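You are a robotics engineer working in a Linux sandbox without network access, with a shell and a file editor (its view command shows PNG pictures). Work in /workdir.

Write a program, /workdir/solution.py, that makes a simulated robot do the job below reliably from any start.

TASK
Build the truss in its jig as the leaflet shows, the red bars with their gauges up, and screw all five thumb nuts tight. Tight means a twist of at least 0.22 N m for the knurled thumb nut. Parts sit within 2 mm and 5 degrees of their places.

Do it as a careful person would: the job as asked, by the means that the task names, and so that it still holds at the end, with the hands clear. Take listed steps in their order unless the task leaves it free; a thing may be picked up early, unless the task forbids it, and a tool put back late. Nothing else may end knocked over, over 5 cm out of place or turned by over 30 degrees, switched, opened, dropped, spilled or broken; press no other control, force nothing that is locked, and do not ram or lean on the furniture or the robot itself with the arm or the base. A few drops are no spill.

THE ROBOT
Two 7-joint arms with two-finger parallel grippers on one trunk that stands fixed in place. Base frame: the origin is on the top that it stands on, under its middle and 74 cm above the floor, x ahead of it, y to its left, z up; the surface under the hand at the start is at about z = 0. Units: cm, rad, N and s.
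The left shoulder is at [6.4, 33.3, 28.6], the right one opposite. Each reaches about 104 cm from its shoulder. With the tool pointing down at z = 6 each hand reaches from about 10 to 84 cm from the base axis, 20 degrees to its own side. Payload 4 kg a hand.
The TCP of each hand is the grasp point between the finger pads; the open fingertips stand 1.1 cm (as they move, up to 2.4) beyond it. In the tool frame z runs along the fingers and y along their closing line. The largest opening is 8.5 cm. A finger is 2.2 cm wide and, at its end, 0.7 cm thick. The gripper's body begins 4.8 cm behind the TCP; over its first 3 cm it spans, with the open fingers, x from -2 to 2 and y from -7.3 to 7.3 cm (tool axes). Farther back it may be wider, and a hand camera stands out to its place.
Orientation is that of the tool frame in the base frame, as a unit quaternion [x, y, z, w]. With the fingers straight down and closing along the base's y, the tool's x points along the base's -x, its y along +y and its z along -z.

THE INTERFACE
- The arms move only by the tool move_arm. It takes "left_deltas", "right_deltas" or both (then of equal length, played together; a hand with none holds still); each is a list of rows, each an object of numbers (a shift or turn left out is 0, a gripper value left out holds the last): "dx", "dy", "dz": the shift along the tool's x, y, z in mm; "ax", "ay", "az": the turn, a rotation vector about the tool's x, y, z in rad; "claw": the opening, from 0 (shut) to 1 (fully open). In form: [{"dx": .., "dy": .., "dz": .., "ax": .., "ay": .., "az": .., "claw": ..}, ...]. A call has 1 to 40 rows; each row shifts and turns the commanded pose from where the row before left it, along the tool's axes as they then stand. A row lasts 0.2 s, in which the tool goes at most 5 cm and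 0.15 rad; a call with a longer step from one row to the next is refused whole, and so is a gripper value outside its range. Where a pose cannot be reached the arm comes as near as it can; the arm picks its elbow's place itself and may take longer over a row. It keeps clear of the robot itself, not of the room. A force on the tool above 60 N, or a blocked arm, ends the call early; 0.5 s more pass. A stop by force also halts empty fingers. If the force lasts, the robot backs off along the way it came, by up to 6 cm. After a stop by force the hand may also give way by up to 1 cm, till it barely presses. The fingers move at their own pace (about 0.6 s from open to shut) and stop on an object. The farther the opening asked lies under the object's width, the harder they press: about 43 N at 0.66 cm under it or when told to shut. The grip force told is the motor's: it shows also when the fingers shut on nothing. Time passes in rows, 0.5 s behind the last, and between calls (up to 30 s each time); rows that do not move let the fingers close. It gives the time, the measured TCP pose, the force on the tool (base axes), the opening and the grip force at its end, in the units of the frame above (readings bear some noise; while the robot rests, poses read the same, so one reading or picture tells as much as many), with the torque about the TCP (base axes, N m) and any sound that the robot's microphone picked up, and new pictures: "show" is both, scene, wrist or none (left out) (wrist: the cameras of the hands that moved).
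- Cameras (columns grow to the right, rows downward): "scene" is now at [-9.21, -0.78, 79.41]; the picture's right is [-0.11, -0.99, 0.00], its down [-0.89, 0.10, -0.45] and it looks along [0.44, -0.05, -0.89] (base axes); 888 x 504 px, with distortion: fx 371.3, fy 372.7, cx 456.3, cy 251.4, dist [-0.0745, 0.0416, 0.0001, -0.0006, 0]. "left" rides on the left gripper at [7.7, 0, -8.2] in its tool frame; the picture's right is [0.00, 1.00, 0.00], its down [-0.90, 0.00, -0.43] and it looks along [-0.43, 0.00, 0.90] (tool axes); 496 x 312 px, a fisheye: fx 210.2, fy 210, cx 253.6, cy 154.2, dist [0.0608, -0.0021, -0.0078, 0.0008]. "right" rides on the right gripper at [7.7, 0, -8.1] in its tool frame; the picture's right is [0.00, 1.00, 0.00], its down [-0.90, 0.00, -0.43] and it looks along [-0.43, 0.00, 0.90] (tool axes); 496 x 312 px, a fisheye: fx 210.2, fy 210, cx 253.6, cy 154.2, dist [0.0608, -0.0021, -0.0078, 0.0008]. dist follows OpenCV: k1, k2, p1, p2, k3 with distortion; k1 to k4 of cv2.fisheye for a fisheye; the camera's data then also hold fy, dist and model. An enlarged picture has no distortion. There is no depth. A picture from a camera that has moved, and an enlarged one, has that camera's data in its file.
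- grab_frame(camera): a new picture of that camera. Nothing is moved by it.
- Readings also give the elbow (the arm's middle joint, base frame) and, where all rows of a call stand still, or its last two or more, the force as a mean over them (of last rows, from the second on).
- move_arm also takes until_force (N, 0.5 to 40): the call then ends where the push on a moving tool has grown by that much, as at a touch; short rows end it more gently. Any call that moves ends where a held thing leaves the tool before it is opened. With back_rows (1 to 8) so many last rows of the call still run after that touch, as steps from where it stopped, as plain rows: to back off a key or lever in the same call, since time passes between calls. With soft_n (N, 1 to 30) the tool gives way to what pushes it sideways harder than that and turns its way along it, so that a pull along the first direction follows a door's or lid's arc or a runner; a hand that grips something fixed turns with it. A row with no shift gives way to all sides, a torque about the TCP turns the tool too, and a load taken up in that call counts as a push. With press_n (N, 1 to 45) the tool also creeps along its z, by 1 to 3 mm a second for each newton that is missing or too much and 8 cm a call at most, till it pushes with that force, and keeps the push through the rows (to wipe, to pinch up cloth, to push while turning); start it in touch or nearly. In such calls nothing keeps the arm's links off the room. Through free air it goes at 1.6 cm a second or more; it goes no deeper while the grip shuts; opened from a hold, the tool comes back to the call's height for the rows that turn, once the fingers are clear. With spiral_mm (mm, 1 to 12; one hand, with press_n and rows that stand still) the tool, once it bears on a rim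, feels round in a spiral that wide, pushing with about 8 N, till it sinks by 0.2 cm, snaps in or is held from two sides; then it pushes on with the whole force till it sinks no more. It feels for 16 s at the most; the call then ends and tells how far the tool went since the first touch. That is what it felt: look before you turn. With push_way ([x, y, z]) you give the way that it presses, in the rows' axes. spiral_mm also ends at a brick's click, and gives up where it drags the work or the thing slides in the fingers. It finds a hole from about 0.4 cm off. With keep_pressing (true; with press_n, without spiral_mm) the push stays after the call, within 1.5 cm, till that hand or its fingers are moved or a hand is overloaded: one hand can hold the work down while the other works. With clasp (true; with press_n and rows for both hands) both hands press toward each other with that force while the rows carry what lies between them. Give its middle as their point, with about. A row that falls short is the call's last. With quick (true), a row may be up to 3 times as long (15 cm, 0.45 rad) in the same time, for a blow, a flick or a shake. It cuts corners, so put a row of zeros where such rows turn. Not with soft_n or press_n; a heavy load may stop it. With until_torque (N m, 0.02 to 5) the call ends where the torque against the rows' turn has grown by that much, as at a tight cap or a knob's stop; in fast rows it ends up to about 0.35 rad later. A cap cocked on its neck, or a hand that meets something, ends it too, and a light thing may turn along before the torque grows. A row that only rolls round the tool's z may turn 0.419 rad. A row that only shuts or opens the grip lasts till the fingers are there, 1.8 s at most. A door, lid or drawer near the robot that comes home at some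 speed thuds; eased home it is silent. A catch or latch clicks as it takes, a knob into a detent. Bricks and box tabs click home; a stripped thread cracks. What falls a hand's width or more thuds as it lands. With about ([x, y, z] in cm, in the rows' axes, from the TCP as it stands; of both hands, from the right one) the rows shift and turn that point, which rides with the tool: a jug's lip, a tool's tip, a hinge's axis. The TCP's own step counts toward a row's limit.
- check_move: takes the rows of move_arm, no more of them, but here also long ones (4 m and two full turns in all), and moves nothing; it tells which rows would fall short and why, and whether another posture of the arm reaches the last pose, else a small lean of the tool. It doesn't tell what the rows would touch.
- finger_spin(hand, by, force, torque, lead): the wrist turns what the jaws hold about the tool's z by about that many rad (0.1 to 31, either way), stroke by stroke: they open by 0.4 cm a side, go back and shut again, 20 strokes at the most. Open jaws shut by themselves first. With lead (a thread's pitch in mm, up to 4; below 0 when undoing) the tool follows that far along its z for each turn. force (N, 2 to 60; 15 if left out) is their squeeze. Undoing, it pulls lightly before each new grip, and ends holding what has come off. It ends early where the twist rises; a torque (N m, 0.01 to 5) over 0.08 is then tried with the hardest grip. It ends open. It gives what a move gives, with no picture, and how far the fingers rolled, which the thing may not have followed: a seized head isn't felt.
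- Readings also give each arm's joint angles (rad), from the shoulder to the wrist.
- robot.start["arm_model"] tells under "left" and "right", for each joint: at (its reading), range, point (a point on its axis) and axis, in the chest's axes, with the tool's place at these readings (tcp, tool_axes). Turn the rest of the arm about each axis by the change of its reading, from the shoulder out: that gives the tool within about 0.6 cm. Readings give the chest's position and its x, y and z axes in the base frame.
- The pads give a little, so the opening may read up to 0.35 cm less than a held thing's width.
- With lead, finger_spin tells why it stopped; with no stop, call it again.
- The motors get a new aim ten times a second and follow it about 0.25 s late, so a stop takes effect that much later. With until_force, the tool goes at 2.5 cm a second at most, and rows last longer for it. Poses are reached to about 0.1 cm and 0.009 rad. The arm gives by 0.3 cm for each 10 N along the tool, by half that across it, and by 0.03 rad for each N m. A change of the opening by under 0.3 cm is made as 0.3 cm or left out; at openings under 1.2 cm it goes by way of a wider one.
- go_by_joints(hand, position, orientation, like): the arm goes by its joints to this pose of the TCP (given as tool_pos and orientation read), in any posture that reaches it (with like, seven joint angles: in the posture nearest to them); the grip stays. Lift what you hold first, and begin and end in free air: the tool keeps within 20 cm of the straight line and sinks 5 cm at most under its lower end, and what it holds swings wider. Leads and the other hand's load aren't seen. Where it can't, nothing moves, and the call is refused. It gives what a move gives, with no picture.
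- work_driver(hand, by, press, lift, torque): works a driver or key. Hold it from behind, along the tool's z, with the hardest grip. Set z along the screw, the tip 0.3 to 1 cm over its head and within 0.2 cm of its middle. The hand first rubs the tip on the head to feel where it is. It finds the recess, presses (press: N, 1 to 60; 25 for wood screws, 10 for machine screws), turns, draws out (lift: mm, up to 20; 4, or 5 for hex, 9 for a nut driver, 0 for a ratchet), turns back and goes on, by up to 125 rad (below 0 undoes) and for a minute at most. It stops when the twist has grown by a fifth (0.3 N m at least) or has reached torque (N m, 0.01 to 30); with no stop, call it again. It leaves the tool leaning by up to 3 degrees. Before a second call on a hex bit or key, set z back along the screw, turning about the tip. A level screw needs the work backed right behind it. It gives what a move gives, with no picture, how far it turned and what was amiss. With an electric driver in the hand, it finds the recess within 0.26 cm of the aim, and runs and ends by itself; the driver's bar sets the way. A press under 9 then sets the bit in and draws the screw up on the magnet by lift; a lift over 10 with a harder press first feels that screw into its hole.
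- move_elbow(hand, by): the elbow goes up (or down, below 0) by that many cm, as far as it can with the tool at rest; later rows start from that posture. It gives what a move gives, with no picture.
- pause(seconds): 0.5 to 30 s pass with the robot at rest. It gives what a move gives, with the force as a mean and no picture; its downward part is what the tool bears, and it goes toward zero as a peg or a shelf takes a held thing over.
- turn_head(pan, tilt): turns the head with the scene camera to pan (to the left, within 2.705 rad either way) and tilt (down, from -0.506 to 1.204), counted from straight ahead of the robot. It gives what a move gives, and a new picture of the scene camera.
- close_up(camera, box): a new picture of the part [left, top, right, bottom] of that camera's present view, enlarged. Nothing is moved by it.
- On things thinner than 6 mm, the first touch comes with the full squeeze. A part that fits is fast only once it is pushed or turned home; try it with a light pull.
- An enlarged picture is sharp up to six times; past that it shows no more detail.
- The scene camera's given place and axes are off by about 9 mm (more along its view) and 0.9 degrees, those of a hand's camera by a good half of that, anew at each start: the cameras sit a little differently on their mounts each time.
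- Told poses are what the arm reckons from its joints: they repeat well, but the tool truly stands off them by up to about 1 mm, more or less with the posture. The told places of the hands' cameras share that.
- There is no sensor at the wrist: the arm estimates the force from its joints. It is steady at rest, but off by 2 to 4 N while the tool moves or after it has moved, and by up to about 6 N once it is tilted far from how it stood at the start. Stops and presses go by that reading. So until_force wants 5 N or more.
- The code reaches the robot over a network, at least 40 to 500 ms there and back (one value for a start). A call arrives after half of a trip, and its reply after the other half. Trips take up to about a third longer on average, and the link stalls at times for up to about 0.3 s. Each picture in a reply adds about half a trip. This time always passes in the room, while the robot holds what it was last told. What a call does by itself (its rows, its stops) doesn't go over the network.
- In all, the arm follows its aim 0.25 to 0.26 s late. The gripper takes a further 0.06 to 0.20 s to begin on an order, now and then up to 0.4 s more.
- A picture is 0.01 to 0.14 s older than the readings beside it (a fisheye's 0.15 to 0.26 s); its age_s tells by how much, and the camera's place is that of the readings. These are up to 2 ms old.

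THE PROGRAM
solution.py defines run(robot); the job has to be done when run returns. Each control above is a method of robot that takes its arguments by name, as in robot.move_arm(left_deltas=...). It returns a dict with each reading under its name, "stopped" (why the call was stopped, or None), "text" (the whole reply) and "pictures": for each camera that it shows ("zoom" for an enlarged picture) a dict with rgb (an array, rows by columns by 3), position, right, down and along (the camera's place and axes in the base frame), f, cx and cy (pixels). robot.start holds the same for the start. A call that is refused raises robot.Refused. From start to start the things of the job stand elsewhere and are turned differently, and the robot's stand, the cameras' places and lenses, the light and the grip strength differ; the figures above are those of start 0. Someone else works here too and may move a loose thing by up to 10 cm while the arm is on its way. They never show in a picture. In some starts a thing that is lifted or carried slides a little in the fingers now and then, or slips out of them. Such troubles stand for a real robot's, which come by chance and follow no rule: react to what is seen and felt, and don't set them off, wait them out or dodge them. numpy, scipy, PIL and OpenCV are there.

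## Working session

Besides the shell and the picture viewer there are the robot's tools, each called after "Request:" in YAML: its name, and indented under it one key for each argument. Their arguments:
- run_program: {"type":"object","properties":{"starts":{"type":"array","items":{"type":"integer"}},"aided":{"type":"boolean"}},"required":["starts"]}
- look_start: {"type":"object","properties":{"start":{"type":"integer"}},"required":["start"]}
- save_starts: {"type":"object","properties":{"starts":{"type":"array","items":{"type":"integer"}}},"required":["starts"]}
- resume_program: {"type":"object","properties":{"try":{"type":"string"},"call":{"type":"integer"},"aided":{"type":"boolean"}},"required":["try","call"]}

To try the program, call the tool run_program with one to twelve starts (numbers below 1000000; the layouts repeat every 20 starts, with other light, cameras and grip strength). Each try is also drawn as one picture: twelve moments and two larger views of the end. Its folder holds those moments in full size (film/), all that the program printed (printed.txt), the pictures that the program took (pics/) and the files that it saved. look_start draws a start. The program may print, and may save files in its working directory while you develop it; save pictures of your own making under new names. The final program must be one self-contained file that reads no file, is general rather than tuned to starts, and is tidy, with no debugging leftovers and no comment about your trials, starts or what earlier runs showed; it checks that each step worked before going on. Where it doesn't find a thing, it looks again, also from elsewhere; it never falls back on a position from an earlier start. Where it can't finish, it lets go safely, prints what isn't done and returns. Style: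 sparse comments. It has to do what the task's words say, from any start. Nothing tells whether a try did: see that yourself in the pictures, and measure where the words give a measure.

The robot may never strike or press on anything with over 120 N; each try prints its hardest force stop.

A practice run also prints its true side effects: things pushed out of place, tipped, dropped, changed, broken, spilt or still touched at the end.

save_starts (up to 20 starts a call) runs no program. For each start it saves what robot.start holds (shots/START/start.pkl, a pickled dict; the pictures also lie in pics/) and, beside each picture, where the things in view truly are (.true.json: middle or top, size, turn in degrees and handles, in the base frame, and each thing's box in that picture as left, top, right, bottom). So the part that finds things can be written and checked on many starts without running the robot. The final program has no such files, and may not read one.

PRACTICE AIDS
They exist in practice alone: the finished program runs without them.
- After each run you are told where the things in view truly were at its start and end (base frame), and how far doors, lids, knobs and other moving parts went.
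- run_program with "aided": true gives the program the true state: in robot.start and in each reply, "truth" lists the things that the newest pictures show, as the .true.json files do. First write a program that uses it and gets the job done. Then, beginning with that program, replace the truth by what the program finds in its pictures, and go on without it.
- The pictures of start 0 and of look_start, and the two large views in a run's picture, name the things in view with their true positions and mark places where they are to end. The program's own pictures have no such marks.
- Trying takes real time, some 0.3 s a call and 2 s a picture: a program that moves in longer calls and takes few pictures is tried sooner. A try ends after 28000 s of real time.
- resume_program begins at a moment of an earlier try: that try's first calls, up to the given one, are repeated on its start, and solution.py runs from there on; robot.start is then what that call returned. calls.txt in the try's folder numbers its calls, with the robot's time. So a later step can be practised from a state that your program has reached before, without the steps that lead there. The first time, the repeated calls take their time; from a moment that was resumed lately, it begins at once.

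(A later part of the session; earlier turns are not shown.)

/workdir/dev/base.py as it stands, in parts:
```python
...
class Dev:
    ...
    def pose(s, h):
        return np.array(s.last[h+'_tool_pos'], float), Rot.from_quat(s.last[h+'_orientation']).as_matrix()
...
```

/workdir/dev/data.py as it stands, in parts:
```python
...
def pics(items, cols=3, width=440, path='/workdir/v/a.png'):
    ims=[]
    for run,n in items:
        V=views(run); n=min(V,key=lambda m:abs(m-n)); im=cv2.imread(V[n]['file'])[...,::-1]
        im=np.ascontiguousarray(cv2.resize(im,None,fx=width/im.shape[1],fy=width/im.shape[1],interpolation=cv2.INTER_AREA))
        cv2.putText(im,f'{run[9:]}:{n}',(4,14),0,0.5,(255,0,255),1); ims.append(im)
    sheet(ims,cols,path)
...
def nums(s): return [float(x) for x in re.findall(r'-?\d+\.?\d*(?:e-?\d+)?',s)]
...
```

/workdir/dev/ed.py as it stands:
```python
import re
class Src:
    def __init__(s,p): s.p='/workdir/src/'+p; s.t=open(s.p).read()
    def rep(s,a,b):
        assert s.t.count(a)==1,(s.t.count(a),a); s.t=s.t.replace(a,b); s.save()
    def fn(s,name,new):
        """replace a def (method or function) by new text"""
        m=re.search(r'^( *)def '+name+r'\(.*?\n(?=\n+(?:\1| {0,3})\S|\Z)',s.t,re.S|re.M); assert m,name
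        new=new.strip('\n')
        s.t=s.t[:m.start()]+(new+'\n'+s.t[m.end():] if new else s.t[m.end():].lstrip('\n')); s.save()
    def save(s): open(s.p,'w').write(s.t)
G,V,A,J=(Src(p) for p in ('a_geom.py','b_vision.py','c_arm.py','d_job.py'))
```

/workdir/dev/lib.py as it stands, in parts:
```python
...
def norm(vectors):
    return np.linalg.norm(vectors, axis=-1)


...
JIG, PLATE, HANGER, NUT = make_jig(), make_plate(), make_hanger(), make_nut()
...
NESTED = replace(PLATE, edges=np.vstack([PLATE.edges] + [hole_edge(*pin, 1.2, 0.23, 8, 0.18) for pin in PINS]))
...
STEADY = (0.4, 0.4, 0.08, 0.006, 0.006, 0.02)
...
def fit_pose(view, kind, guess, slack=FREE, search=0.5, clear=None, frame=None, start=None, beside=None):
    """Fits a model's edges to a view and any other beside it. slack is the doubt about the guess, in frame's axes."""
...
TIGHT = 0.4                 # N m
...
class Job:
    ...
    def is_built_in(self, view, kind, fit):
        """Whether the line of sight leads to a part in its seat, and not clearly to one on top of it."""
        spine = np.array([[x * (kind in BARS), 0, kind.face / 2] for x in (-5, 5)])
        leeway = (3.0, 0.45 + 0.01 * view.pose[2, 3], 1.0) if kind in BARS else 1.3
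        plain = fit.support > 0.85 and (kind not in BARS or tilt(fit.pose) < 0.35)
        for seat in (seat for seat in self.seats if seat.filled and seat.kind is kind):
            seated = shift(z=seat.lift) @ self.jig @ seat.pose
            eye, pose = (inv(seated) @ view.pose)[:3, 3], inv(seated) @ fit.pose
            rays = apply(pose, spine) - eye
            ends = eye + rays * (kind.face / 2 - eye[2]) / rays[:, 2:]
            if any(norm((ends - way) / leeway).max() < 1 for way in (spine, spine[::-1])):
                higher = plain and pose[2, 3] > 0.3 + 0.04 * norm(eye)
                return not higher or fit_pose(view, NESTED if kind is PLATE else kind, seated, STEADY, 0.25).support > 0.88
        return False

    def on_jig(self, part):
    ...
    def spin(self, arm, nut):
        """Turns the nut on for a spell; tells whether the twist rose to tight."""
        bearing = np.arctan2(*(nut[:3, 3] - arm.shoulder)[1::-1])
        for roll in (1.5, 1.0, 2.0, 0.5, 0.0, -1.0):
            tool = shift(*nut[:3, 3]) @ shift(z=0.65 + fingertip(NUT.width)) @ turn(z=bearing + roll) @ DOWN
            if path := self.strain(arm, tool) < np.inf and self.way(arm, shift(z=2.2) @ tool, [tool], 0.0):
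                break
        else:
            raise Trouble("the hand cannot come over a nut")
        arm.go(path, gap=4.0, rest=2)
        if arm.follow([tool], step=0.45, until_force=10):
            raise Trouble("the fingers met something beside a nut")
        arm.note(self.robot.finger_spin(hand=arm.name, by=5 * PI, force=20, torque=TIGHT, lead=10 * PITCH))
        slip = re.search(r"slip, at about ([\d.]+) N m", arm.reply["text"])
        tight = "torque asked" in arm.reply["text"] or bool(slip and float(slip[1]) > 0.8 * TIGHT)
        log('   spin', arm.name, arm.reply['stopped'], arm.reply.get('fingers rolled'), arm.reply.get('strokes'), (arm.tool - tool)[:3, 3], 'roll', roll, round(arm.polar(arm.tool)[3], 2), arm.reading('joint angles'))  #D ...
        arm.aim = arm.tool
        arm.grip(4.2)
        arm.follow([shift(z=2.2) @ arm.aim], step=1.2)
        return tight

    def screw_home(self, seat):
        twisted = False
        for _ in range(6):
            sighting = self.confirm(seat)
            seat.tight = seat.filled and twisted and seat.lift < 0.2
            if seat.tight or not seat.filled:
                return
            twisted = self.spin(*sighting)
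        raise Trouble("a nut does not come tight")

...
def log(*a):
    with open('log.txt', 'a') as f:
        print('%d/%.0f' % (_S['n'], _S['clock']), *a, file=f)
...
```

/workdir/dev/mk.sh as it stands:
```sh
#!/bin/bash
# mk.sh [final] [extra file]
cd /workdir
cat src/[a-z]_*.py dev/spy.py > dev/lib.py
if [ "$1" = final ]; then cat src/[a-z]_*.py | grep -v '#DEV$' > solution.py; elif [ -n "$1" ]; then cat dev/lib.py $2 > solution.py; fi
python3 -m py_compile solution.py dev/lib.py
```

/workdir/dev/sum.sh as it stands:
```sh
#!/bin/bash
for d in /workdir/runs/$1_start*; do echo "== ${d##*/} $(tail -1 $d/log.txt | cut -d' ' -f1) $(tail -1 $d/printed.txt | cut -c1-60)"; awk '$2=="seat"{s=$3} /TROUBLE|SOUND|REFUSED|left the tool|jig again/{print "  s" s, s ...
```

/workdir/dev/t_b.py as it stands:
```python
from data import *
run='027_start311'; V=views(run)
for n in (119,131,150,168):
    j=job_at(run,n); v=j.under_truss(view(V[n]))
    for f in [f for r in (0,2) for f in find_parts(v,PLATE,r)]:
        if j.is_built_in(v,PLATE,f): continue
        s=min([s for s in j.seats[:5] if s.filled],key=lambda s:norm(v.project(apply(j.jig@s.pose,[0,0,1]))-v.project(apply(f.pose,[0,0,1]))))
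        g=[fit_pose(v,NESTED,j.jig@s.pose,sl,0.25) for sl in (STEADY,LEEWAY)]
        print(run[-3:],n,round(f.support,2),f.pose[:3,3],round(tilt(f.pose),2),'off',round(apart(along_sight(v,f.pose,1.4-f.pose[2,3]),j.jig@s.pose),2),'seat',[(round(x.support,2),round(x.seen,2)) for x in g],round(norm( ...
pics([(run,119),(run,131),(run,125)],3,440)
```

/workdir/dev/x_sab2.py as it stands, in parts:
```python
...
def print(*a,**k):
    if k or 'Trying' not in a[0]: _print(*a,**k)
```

```bash
cd /workdir; for d in runs/01[47]* runs/02[367]*; do echo "$(grep ' grip ' $d/log.txt | awk '$4>2.6&&$4<2.8{print $5}' | sort -n | awk '{a[NR]=$1}END{print a[int((NR+1)/2)]}') ${d:5:3}_${d:14} $(grep ' spin ' $d/log.txt | grep -o 'slip, at about [0-9.]*' | cut -c16- | tr '\n' ' ')"; done | sort -n | awk 'NR<=14 || NF>2' | tr '\n' ';'; echo; grep ' spin ' runs/027_start305/log.txt | cut -c1-200 | head -7; grep ' spin ' runs/027_start303/log.txt | cut -c1-100 | sed -n 7,16p
```

```text
 014_34 ; 014_47 ;16.6 017_202 0.37 0.38 0.38 0.38 0.39 0.36 0.36 0.36 0.37 0.38 0.38 ; 017_208 ;18.0 026_148 ;19.2 023_120 ;19.2 023_133 ;19.3 014_41 ;19.5 017_215 0.38 0.38 0.38 ;19.6 014_49 ;19.8 027_310 ;20.6 027_305 0.38 0.37 0.38 0.37 ;21.3 027_309 ;21.6 014_50 ;
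315/553    spin right None 15.708 6 [-0.04  -0.006 -0.273] roll 1.5 -1.64 [1.23, 0.768, 0.312, 1.587, -0.298, 0.845, -1.391]
324/628    spin right None 15.708 6 [-0.027  0.055 -0.157] roll 1.5 -1.64 [1.197, 0.761, 0.25, 1.59, -0.236, 0.824, -1.449]
333/691    spin right it turns too hard, or the strokes slip, at about 0.38 N m 8.43 5 [-0.172  0.045 -0.107] roll 1.5 -1.32 [1.138, 0.757, 0.154, 1.593, -0.159, 0.806, -1.189]
359/796    spin right None 15.708 6 [-0.083  0.08  -0.289] roll 1.5 -1.64 [1.1, 0.593, 0.307, 1.984, -0.314, 0.607, -1.333]
368/872    spin right None 15.708 6 [-0.068 -0.058 -0.28 ] roll 1.5 -1.65 [1.1, 0.602, 0.307, 1.976, -0.304, 0.618, -1.353]
377/923    spin right it turns too hard, or the strokes slip, at about 0.37 N m 7.679 4 [-0.034  0.017 -0.072] roll 1.5 2.55 [1.464, 0.73, 0.862, 1.997, -0.792, 0.791, -2.972]
415/1057    spin right None 15.708 6 [-0.075 -0.009 -0.203] roll 1.5 -1.64 [0.944, 0.483, 0.435, 2.271, -0.459, 0.473, -1.157]
412/972    spin left None 15.708 6 [-0.082  0.077 -0.167] roll 1.5 -1.63 [0.714, 0.796, -0.651, 1.72
421/1046    spin left None 15.708 6 [-0.032  0.012 -0.236] roll 1.5 -1.64 [0.73, 0.801, -0.632, 1.71
430/1077    spin left the twist at the wrist rose to the torque asked for 3.735 3 [-0.059  0.001 -0.
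491/1238    spin right None 15.708 6 [ 0.023 -0.141  0.058] roll 1.5 -1.64 [1.115, 0.799, 0.321, 1.5
500/1313    spin right None 15.708 6 [-0.002 -0.064  0.032] roll 1.5 -1.65 [1.077, 0.798, 0.258, 1.5
509/1343    spin right the twist at the wrist rose to the torque asked for 4.049 3 [-0.011 -0.1    0
518/1367    spin right the twist at the wrist rose to the torque asked for 0.192 2 [-0.116 -0.005  0
556/1491    spin left None 15.708 6 [-0.031 -0.003 -0.145] roll 1.5 -1.64 [0.469, 0.799, -0.616, 1.6
565/1564    spin left None 15.708 6 [ 0.017  0.047 -0.36 ] roll 1.5 -1.63 [0.483, 0.796, -0.586, 1.7
574/1595    spin left the twist at the wrist rose to the torque asked for 3.613 3 [-0.096  0.024 -0.
```

```bash
cd /workdir/dev; cat > t_s3.py <<'E'
import glob,re,numpy as np
from data import nums
L=[];F=[]
for f in sorted(glob.glob('../runs/01[47]*/log.txt')+glob.glob('../runs/027*/log.txt')):
    t=None
    for l in open(f):
        w=l.split()
        if len(w)<2: continue
        if w[1]=='spin': t='t' if ('asked' in l or 'slip' in l) else None
        elif w[1]=='started': t='s'
        elif w[1]=='sight' and t:
            z=nums(l[l.index('['):l.index(']')])[2]; (L if t=='t' else F).append(z)
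            if t=='t' and z>0.13: print(f[8:20],l[:90].strip())
            t=None
print(len(L),np.percentile(L,[0,1,10,50,90,99,100]).round(2)); print(len(F),np.percentile(F,[0,1,10,50,90,99,100]).round(2))
E
python3 t_s3.py
```

```text
014_start41/ 424/1138    sight 0.95 1.0 0.1 0.23 [ 0.079 -0.056  0.188] 0.017 free 0.95 0.23 of 15
014_start42/ 629/1627    sight 0.95 1.0 0.06 0.24 [ 0.053 -0.033  0.193] 0.016 free 0.95 0.24 of 17
027_start303 514/1347    sight 0.97 1.0 0.09 0.26 [ 0.085 -0.024  0.214] 0.42 free 0.97 0.26 of 16
170 [-0.03 -0.01  0.01  0.05  0.09  0.19  0.21]
153 [0.53 0.54 0.55 0.6  0.64 0.69 0.75]
```

```bash
cd /workdir/dev && cat > e.py <<'E'
from ed import *
J.rep('''                higher = plain and pose[2, 3] > 0.3 + 0.04 * norm(eye)
                return not higher or fit_pose(view, NESTED if kind is PLATE else kind, seated, STEADY, 0.25).support > 0.88
''','''                higher = plain and pose[2, 3] > 0.3 + 0.04 * norm(eye)
                models = (PLATE, NESTED) if kind is PLATE else (kind,)
                return not higher or any(fit_pose(view, model, seated, STEADY, 0.25).support > 0.88 for model in models)
''')
J.rep("float(slip[1]) > 0.8 * TIGHT","float(slip[1]) > 0.7 * TIGHT")
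J.rep("twisted and seat.lift < 0.2","twisted and seat.lift < 0.3")
E
python3 e.py && ./mk.sh && sed -i 's/NESTED,j.jig/PLATE,j.jig/' t_b.py && OMP_NUM_THREADS=1 python3 t_b.py; cd ..; dev/sum.sh 026 40 | grep -v "sabotage\|held thing\|SOUND" | cut -c1-110; grep -A12 "left the tool \[" runs/027_start301/log.txt | cut -c1-140 | head -30
```

```text
== 026_start141 703/1360 The truss is built and its five nuts are tight.
  s5 261/573 TROUBLE not seated 5
  s14 560/1073 TROUBLE a thumb nut is not where it was seen
== 026_start142 527/887 The truss is built and its five nuts are tight.
  s3 117/208 TROUBLE a gusset plate is not where it was seen
== 026_start145 707/1132 The truss is built and its five nuts are tight.
  s11 330/516 TROUBLE a red bar is not where it was seen
== 026_start146 661/1230 The truss is built and its five nuts are tight.
  s7 237/442 TROUBLE the fingers did not close on a blue bar
  s7 248/472 TROUBLE the fingers did not close on a blue bar
  s7 259/498 TROUBLE the fingers did not close on a blue bar
  s7 270/529 TROUBLE the fingers did not close on a blue bar
  s7 283/562 TROUBLE the blue bar has left the fingers
  s13 469/880 TROUBLE not seated 11
== 026_start147 568/1058 The truss is built and its five nuts are tight.
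  s4 122/218 TROUBLE a gusset plate is not where it was seen
  s4 134/265 TROUBLE a gusset plate is not where it was seen
== 026_start148 601/1192 The truss is built and its five nuts are tight.
== 026_start152 620/1123 The truss is built and its five nuts are tight.
== 026_start154 730/1452 The truss is built and its five nuts are tight.
  s9 347/692 TROUBLE a white bar is not where it was seen
== 026_start158 588/951 The truss is built and its five nuts are tight.
  s6 189/309 TROUBLE a blue bar is not where it was seen
  s12 373/610 TROUBLE not seated 12
== 026_start159 701/1162 The truss is built and its five nuts are tight.
  s16 631/1032 TROUBLE the fingers did not close on a thumb nut
103/183    stop stopped in row 18 (left hand): the held thing left the tool []
103/183 TROUBLE the left arm stopped: stopped in row 18 (left hand): the held thing left the tool; the commanded pose is now the measured on
109/188    jig 0.96 0.16 [ 0.008  0.003 -0.007] [-0.006 -0.005 -0.001]
109/188    sight 0.38 1.0 0.31 0.0 [ 0.239 -0.201 -0.001] -0.17 free 0.4 0.09 of 3
112/192    jig 1.0 0.23 [ 0.018 -0.003 -0.001] [-0.005 -0.004 -0.   ]
112/192    sight 0.4 1.0 0.32 0.0 [-0.065 -0.309 -0.003] -0.15 free 0.4 0.1 of 3
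114/198   found gusset plate [36.21  51.768  1.021] 0.01 1.0
124/227 seat 3 gusset plate
124/227   options 63 [(1.48, 'left', 0.09, 0.61), (1.51, 'left', 0.09, 0.61), (1.51, 'left', 0.09, 0.61)]
127/232    look 1.0 [36.335 51.912  0.867] [ 0.125  0.144 -0.155] [-0.005 -0.005 -0.003] 0.01
127/232    level [36.311 51.889  0.826]
130/238   grip left 4.4 43.0 [ 0.067 -0.004 -0.058] [0.0, -0.3, 1.8] [-0.047, 0.738, 0.771, 2.077, -0.777, 0.749, 0.564]
133/243    hold 1.0 0.68 [0.016 0.056 0.033] [0.001 0.    0.002] gap 4.4 free 0.98 0.004
```

```bash
cd /workdir; awk -F'[/ ]' '$1>=133 && $1<=235' runs/027_start301/log.txt | grep -v "options\|stop \|level\|runs on\|neighb\|  jig\|  plate \|pre \|low " | cut -c1-130 | head -32; echo; awk -F'[/ ]' '$1>=222 && $1<=300' runs/026_start146/log.txt | grep -v "stop \|level\|runs on\|seat\|  jig\|  plate \|pre \|low " | cut -c1-130 | head -40; cd dev; python3 -c "
from data import *
pics([('027_start301',106),('027_start301',109),('027_start301',133),('026_start146',233),('026_start146',266),('026_start146',277)],3,440)
"
```

```text
133/243    hold 1.0 0.68 [0.016 0.056 0.033] [0.001 0.    0.002] gap 4.4 free 0.98 0.004
135/250    height 0.02
141/255    sight 0.94 1.0 0.06 0.01 [ 0.016  0.052 -0.006] 0.39 free 0.94 0.08 of 3
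141/255 seat 4 gusset plate
151/288    check: left hand would fall short: row 2 (row 2: joint 1 at its end (1 is at the shoulder); short by 0.8 cm and 0.035 r
152/288    check: left hand would fall short: row 2 (row 2: joint 1 at its end (1 is at the shoulder); short by 0.8 cm and 0.035 r
153/288    check: left hand would fall short: row 1, 2, 3 (row 1: joint 1 at its end (1 is at the shoulder); short by 4.9 cm and 0
153/288   no way left [18.368  7.004 18.   ] [28.797 -1.127 18.     0.995 -0.    -0.   ]
153/288   straighten [2.557, -0.206, 1.772, 2.283, 0.281, 0.834, -0.3]
167/319   found gusset plate [22.061 27.124  2.46 ] 2.47 1.0
171/336    look 1.0 [22.001 27.127  2.391] [-0.06   0.003 -0.069] [-0.343 -0.346 -0.005] 2.511
174/339    aside (1.0, array([22.003, 27.11 ,  2.336]), 2.51)
177/342    trim 1.0 1.0 [ 0.016  0.008 -0.05 ]
180/348   grip right 5.08 36.0 [-0.022  0.015  0.01 ] [-0.5, 0.3, 1.3] [1.497, 1.007, 0.335, 1.169, -0.278, 0.991, -1.026]
185/358    offered 0.92 1.0 [-0.06   0.012 -0.143] [0.008 0.    0.001] [0.312, 0.628, 0.298, 2.314, -1.658, 1.381, -0.026] [-0.581
188/364   grip left 4.4 35.4 [0.041 0.025 0.025] [0.9, 2.9, 2.5] [-0.422, 0.719, -0.646, 2.309, -1.581, 0.803, 1.578]
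194/377 TROUBLE the gusset plate has left the fingers
201/385   found gusset plate [40.036 21.725  1.56 ] 0.01 1.0
202/385 seat 4 gusset plate
205/412    look 1.0 [40.164 21.802  1.489] [ 0.129  0.076 -0.07 ] [-0.005  0.011 -0.001] 0.003
208/418   grip left 4.4 43.0 [ 0.011 -0.072 -0.045] [0.0, -0.7, 2.3] [0.335, 0.576, 0.03, 2.138, -0.031, 0.429, -0.639]
211/422    hold 1.0 0.68 [0.027 0.059 0.094] [-0.002  0.001  0.002] gap 4.4 free 1.0 0.002
213/428    height 0.06
219/433    sight 0.86 1.0 0.07 0.01 [-0.01   0.066 -0.005] 0.31 free 0.86 0.06 of 4
219/433 seat 5 blue bar
223/444    look 0.95 [42.452 -9.424  1.789] [-0.137 -0.041  0.232] [-0.002 -0.003 -0.004] 0.007
224/445    snug 1.0 1.92
227/450   grip right 0.87 43.6 [-0.008 -0.018 -0.024] [-0.5, 0.5, 1.9] [0.703, 0.681, 0.195, 1.899, -0.225, 0.583, -0.368]
230/453    hold 0.85 0.68 [-0.003 -0.106  0.022] [0.    0.001 0.003] gap 0.87 free 0.83 0.014
232/459    height -0.0

222/395    sight 0.16 1.0 0.05 0.0 [ 0.029 -0.034  0.001] 0.006 free 0.2 0.24 of 7
222/395   straighten [1.098, -0.23, 1.71, 1.831, 0.236, 1.288, -0.248]
228/413    sight 0.13 1.0 0.05 0.0 [-0.034  0.028  0.002] 0.004 free 0.18 0.14 of 7
230/418   found blue bar [26.633 -0.168  1.227] 0.01 1.0
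230/418   found blue bar [27.932 13.285  4.668] 1.48 0.8
231/418   found blue bar [29.683 13.383  2.779] 1.26 0.81
231/418   options 496 [(3.35, 'left', 0.0, 2.0), (3.45, 'right', 0.0, 2.0), (3.55, 'right', 0.0, 2.0)]
234/438    look 0.99 [26.552 -0.077  1.231] [-0.081  0.091  0.005] [-0.001 -0.036  0.002] 0.03
237/442   grip left 0.0 26.6 [-0.024 -0.019 -0.185] [0.7, 0.8, 5.6] [0.785, 0.642, -0.316, 2.03, 0.379, 0.524, -0.934]
237/442 TROUBLE the fingers did not close on a blue bar
241/451   found blue bar [26.653 -0.159  1.206] 0.01 1.0
241/451   found blue bar [28.063 13.213  4.776] 1.48 0.8
242/451   options 494 [(5.19, 'left', 0.0, 3.84), (5.31, 'right', 0.0, 3.84), (5.4, 'right', 0.0, 3.84)]
245/467    look 1.0 [26.645 -0.112  1.472] [-0.008  0.047  0.266] [ 0.001 -0.     0.001] 0.012
248/472   grip left 0.0 27.3 [ 0.02   0.044 -0.207] [1.2, -2.1, 4.4] [0.848, 0.611, -0.272, 2.094, 0.347, 0.475, -0.953]
248/472 TROUBLE the fingers did not close on a blue bar
252/479   found blue bar [26.699 -0.08   1.171] 0.01 0.98
252/479   found blue bar [28.219 13.26   4.494] 1.49 0.78
253/479   options 486 [(6.07, 'left', 0.0, 4.72), (6.2, 'right', 0.0, 4.72), (6.28, 'right', 0.0, 4.72)]
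256/493    look 1.0 [26.635 -0.023  1.499] [-0.063  0.057  0.329] [-0.001  0.005  0.001] 0.015
259/498   grip left 0.0 26.9 [-0.032 -0.01  -0.204] [0.0, 0.1, 3.5] [0.892, 0.595, -0.229, 2.122, 0.291, 0.459, -0.897]
259/498 TROUBLE the fingers did not close on a blue bar
263/506   found blue bar [26.667 -0.048  1.221] 0.01 0.98
263/506   found blue bar [29.621 13.291  3.125] 1.5 0.75
264/506   options 488 [(6.37, 'left', 0.0, 2.0), (6.47, 'right', 0.0, 2.0), (6.57, 'right', 0.0, 2.0)]
267/524    look 0.96 [26.647 -0.053  1.336] [-0.02  -0.005  0.115] [-0.002 -0.027  0.001] 0.023
270/529   grip left 0.0 27.4 [ 0.035 -0.01  -0.159] [-0.4, 0.0, 3.8] [0.874, 0.625, -0.187, 2.03, 0.229, 0.508, -0.782]
270/529 TROUBLE the fingers did not close on a blue bar
274/537   found blue bar [26.659 -0.072  1.209] 0.01 0.98
275/537   options 490 [(8.19, 'left', 0.0, 3.84), (8.31, 'right', 0.0, 3.84), (8.39, 'right', 0.0, 3.84)]
278/554    look 0.99 [26.629 -0.061  1.439] [-0.03   0.012  0.23 ] [-0.001 -0.01   0.001] 0.009
281/559   grip left 0.87 36.5 [0.002 0.025 0.014] [2.1, -2.1, 2.2] [0.941, 0.6, -0.141, 2.096, 0.183, 0.457, -0.773]
283/562 TROUBLE the blue bar has left the fingers
290/570   found blue bar [38.81  16.32   1.457] 0.01 1.0
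290/570   found blue bar [28.069 13.293  4.529] 1.49 0.77
291/570   options 326 [(0.31, 'left', 0.0, 0.0), (0.66, 'right', 0.0, 0.0), (0.79, 'right', 0.0, 0.0)]
294/584    look 0.97 [38.816 16.379  1.316] [ 0.006  0.06  -0.141] [-0.001 -0.016 -0.   ] 0.017
297/589   grip left 0.93 37.2 [ 0.135  0.034 -0.23 ] [-0.5, -3.3, 6.7] [0.401, 0.604, -0.084, 2.108, 0.106, 0.433, -0.218]
300/592    hold 0.89 0.74 [0.009 0.033 0.24 ] [0.    0.002 0.003] gap 0.87 free 0.95 0.02
```

View /workdir/v/a.png

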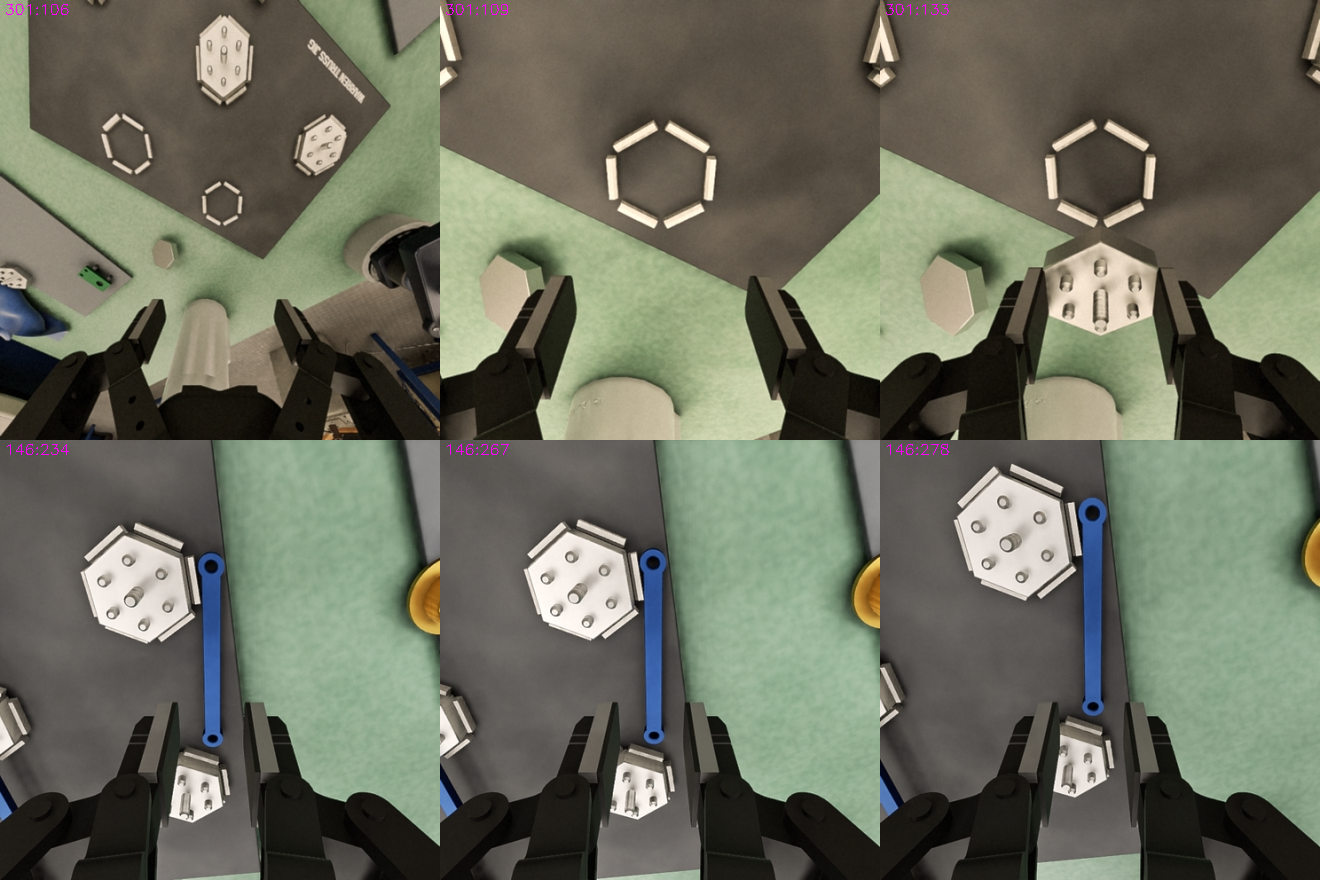

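```bash
cd /workdir; ls; wc -l src/*.py; grep -n "def obstacles" -A45 src/d_job.py; grep -n "BOARD_RIM\|def on_jig" src/*.py
```

```text
__pycache__
dev
mont.py
pics
runs
shots
solution.py
src
start0
truthsum.py
v
  271 src/a_geom.py
  465 src/b_vision.py
  149 src/c_arm.py
  988 src/d_job.py
 1873 total
190:    def obstacles(self, part, radius=8.0):
191-        """Points on the things round the part."""
192-        things = [(other.kind, other.pose) for other in self.loose if other is not part]
193-        things += [(seat.kind, self.jig @ seat.pose) for seat in self.seats if seat.filled] + [(JIG, self.jig)]
194-        points = [apply(pose, np.vstack([kind.edges[:, :3], *kind.solids])) for kind, pose in things]
195-        points = np.vstack([*points, apply(self.jig, BOARD_RIM)])
196-        nearby = (norm(points - part.pose[:3, 3]) < radius) & (points[:, 2] > part.points[:, 2].min() + 0.2)
197-        return np.vstack([points[nearby], part.clutter])
198-
199-    def pickings(self, part, seat):
200-        """Ways to take the part, best first; the best let it go straight to the seat."""
201-        options, obstacles = [], self.obstacles(part)
202-        for arm, grasp in product(self.arms, all_grasps(part.kind)):
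203-            tool = part.pose @ grasp.pose
204-            slant = PI - tilt(tool)
205-            if slant > 0.8:
206-                continue
207-            cost = grasp.cost + self.strain(arm, tool) + self.strain(arm, shift(z=LOOK) @ tool)
208-            if cost < np.inf:
209-                cost += sum(5 * crowding(obstacles, tool, grasp.width, play) for play in (PLAY, SNUG))
210-                cost += (5 if grasp.underhand else 1.5) * abs(tool[2, 1])
211-                cost += self.placings(arm, seat, inv(grasp.pose))[0][0] if grasp.direct else 1.0 + 2 * slant ** 2
212-                tips = tool @ shift(z=fingertip(grasp.width))
213-                cost += 3 * sum(apart(miss, tips) < 0.8 and abs(miss[:3, 1] @ tips[:3, 1]) > 0.9 for miss in self.misses)
214-                options.append((cost + 0.004 * apart(arm.aim, tool) + 0.03 * askew(arm.aim, tool), arm, grasp))
215-        log('  options', len(options), [(round(c, 2), a.name, round(PI - tilt(g.pose), 2), round(g.cost, 2)) for c, a, g in sorted(options, key=lambda o: o[0])[:3]])  #DEV
216-        return cheapest(options)
217-
218-    def way(self, arm, goal, then=(), height=CARRY):
219-        """A clear path to the goal from which the arm can go on through the further poses, or None."""
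220-        for other in self.arms:
221-            if other is not arm:
222-                self.park(other)
223-        middle = arm.from_polar(40.0, -0.9 * arm.side, 12.0, 0.0)
224-        for _ in range(2):
225-            for goals, level in (([goal], height), ([goal], height + 7), ([middle, goal], height)):
226-                path = arm.route(goals, level)
227-                if all(self.clear_of_leaflet(pose) for pose in path[1:-1]) and arm.can_follow(path + list(then)):
228-                    return path
229-            log('  no way', arm.name, goal[:3, 3], arm.polar(goal))  #DEV
230-            if not self.straighten(arm):
231-                break
232-        return None
233-
234-    def clear_of_leaflet(self, tool):
235-        x, _, z = apply(tool, HAND_CORNERS).T
src/a_geom.py:194:BOARD_RIM = np.vstack([polygon_edge(JIG.outline - inset * np.sign(JIG.outline), BOARD_TOP, 50, 0)[:, :3]
src/d_job.py:195:        points = np.vstack([*points, apply(self.jig, BOARD_RIM)])
src/d_job.py:341:    def on_jig(self, part):
```

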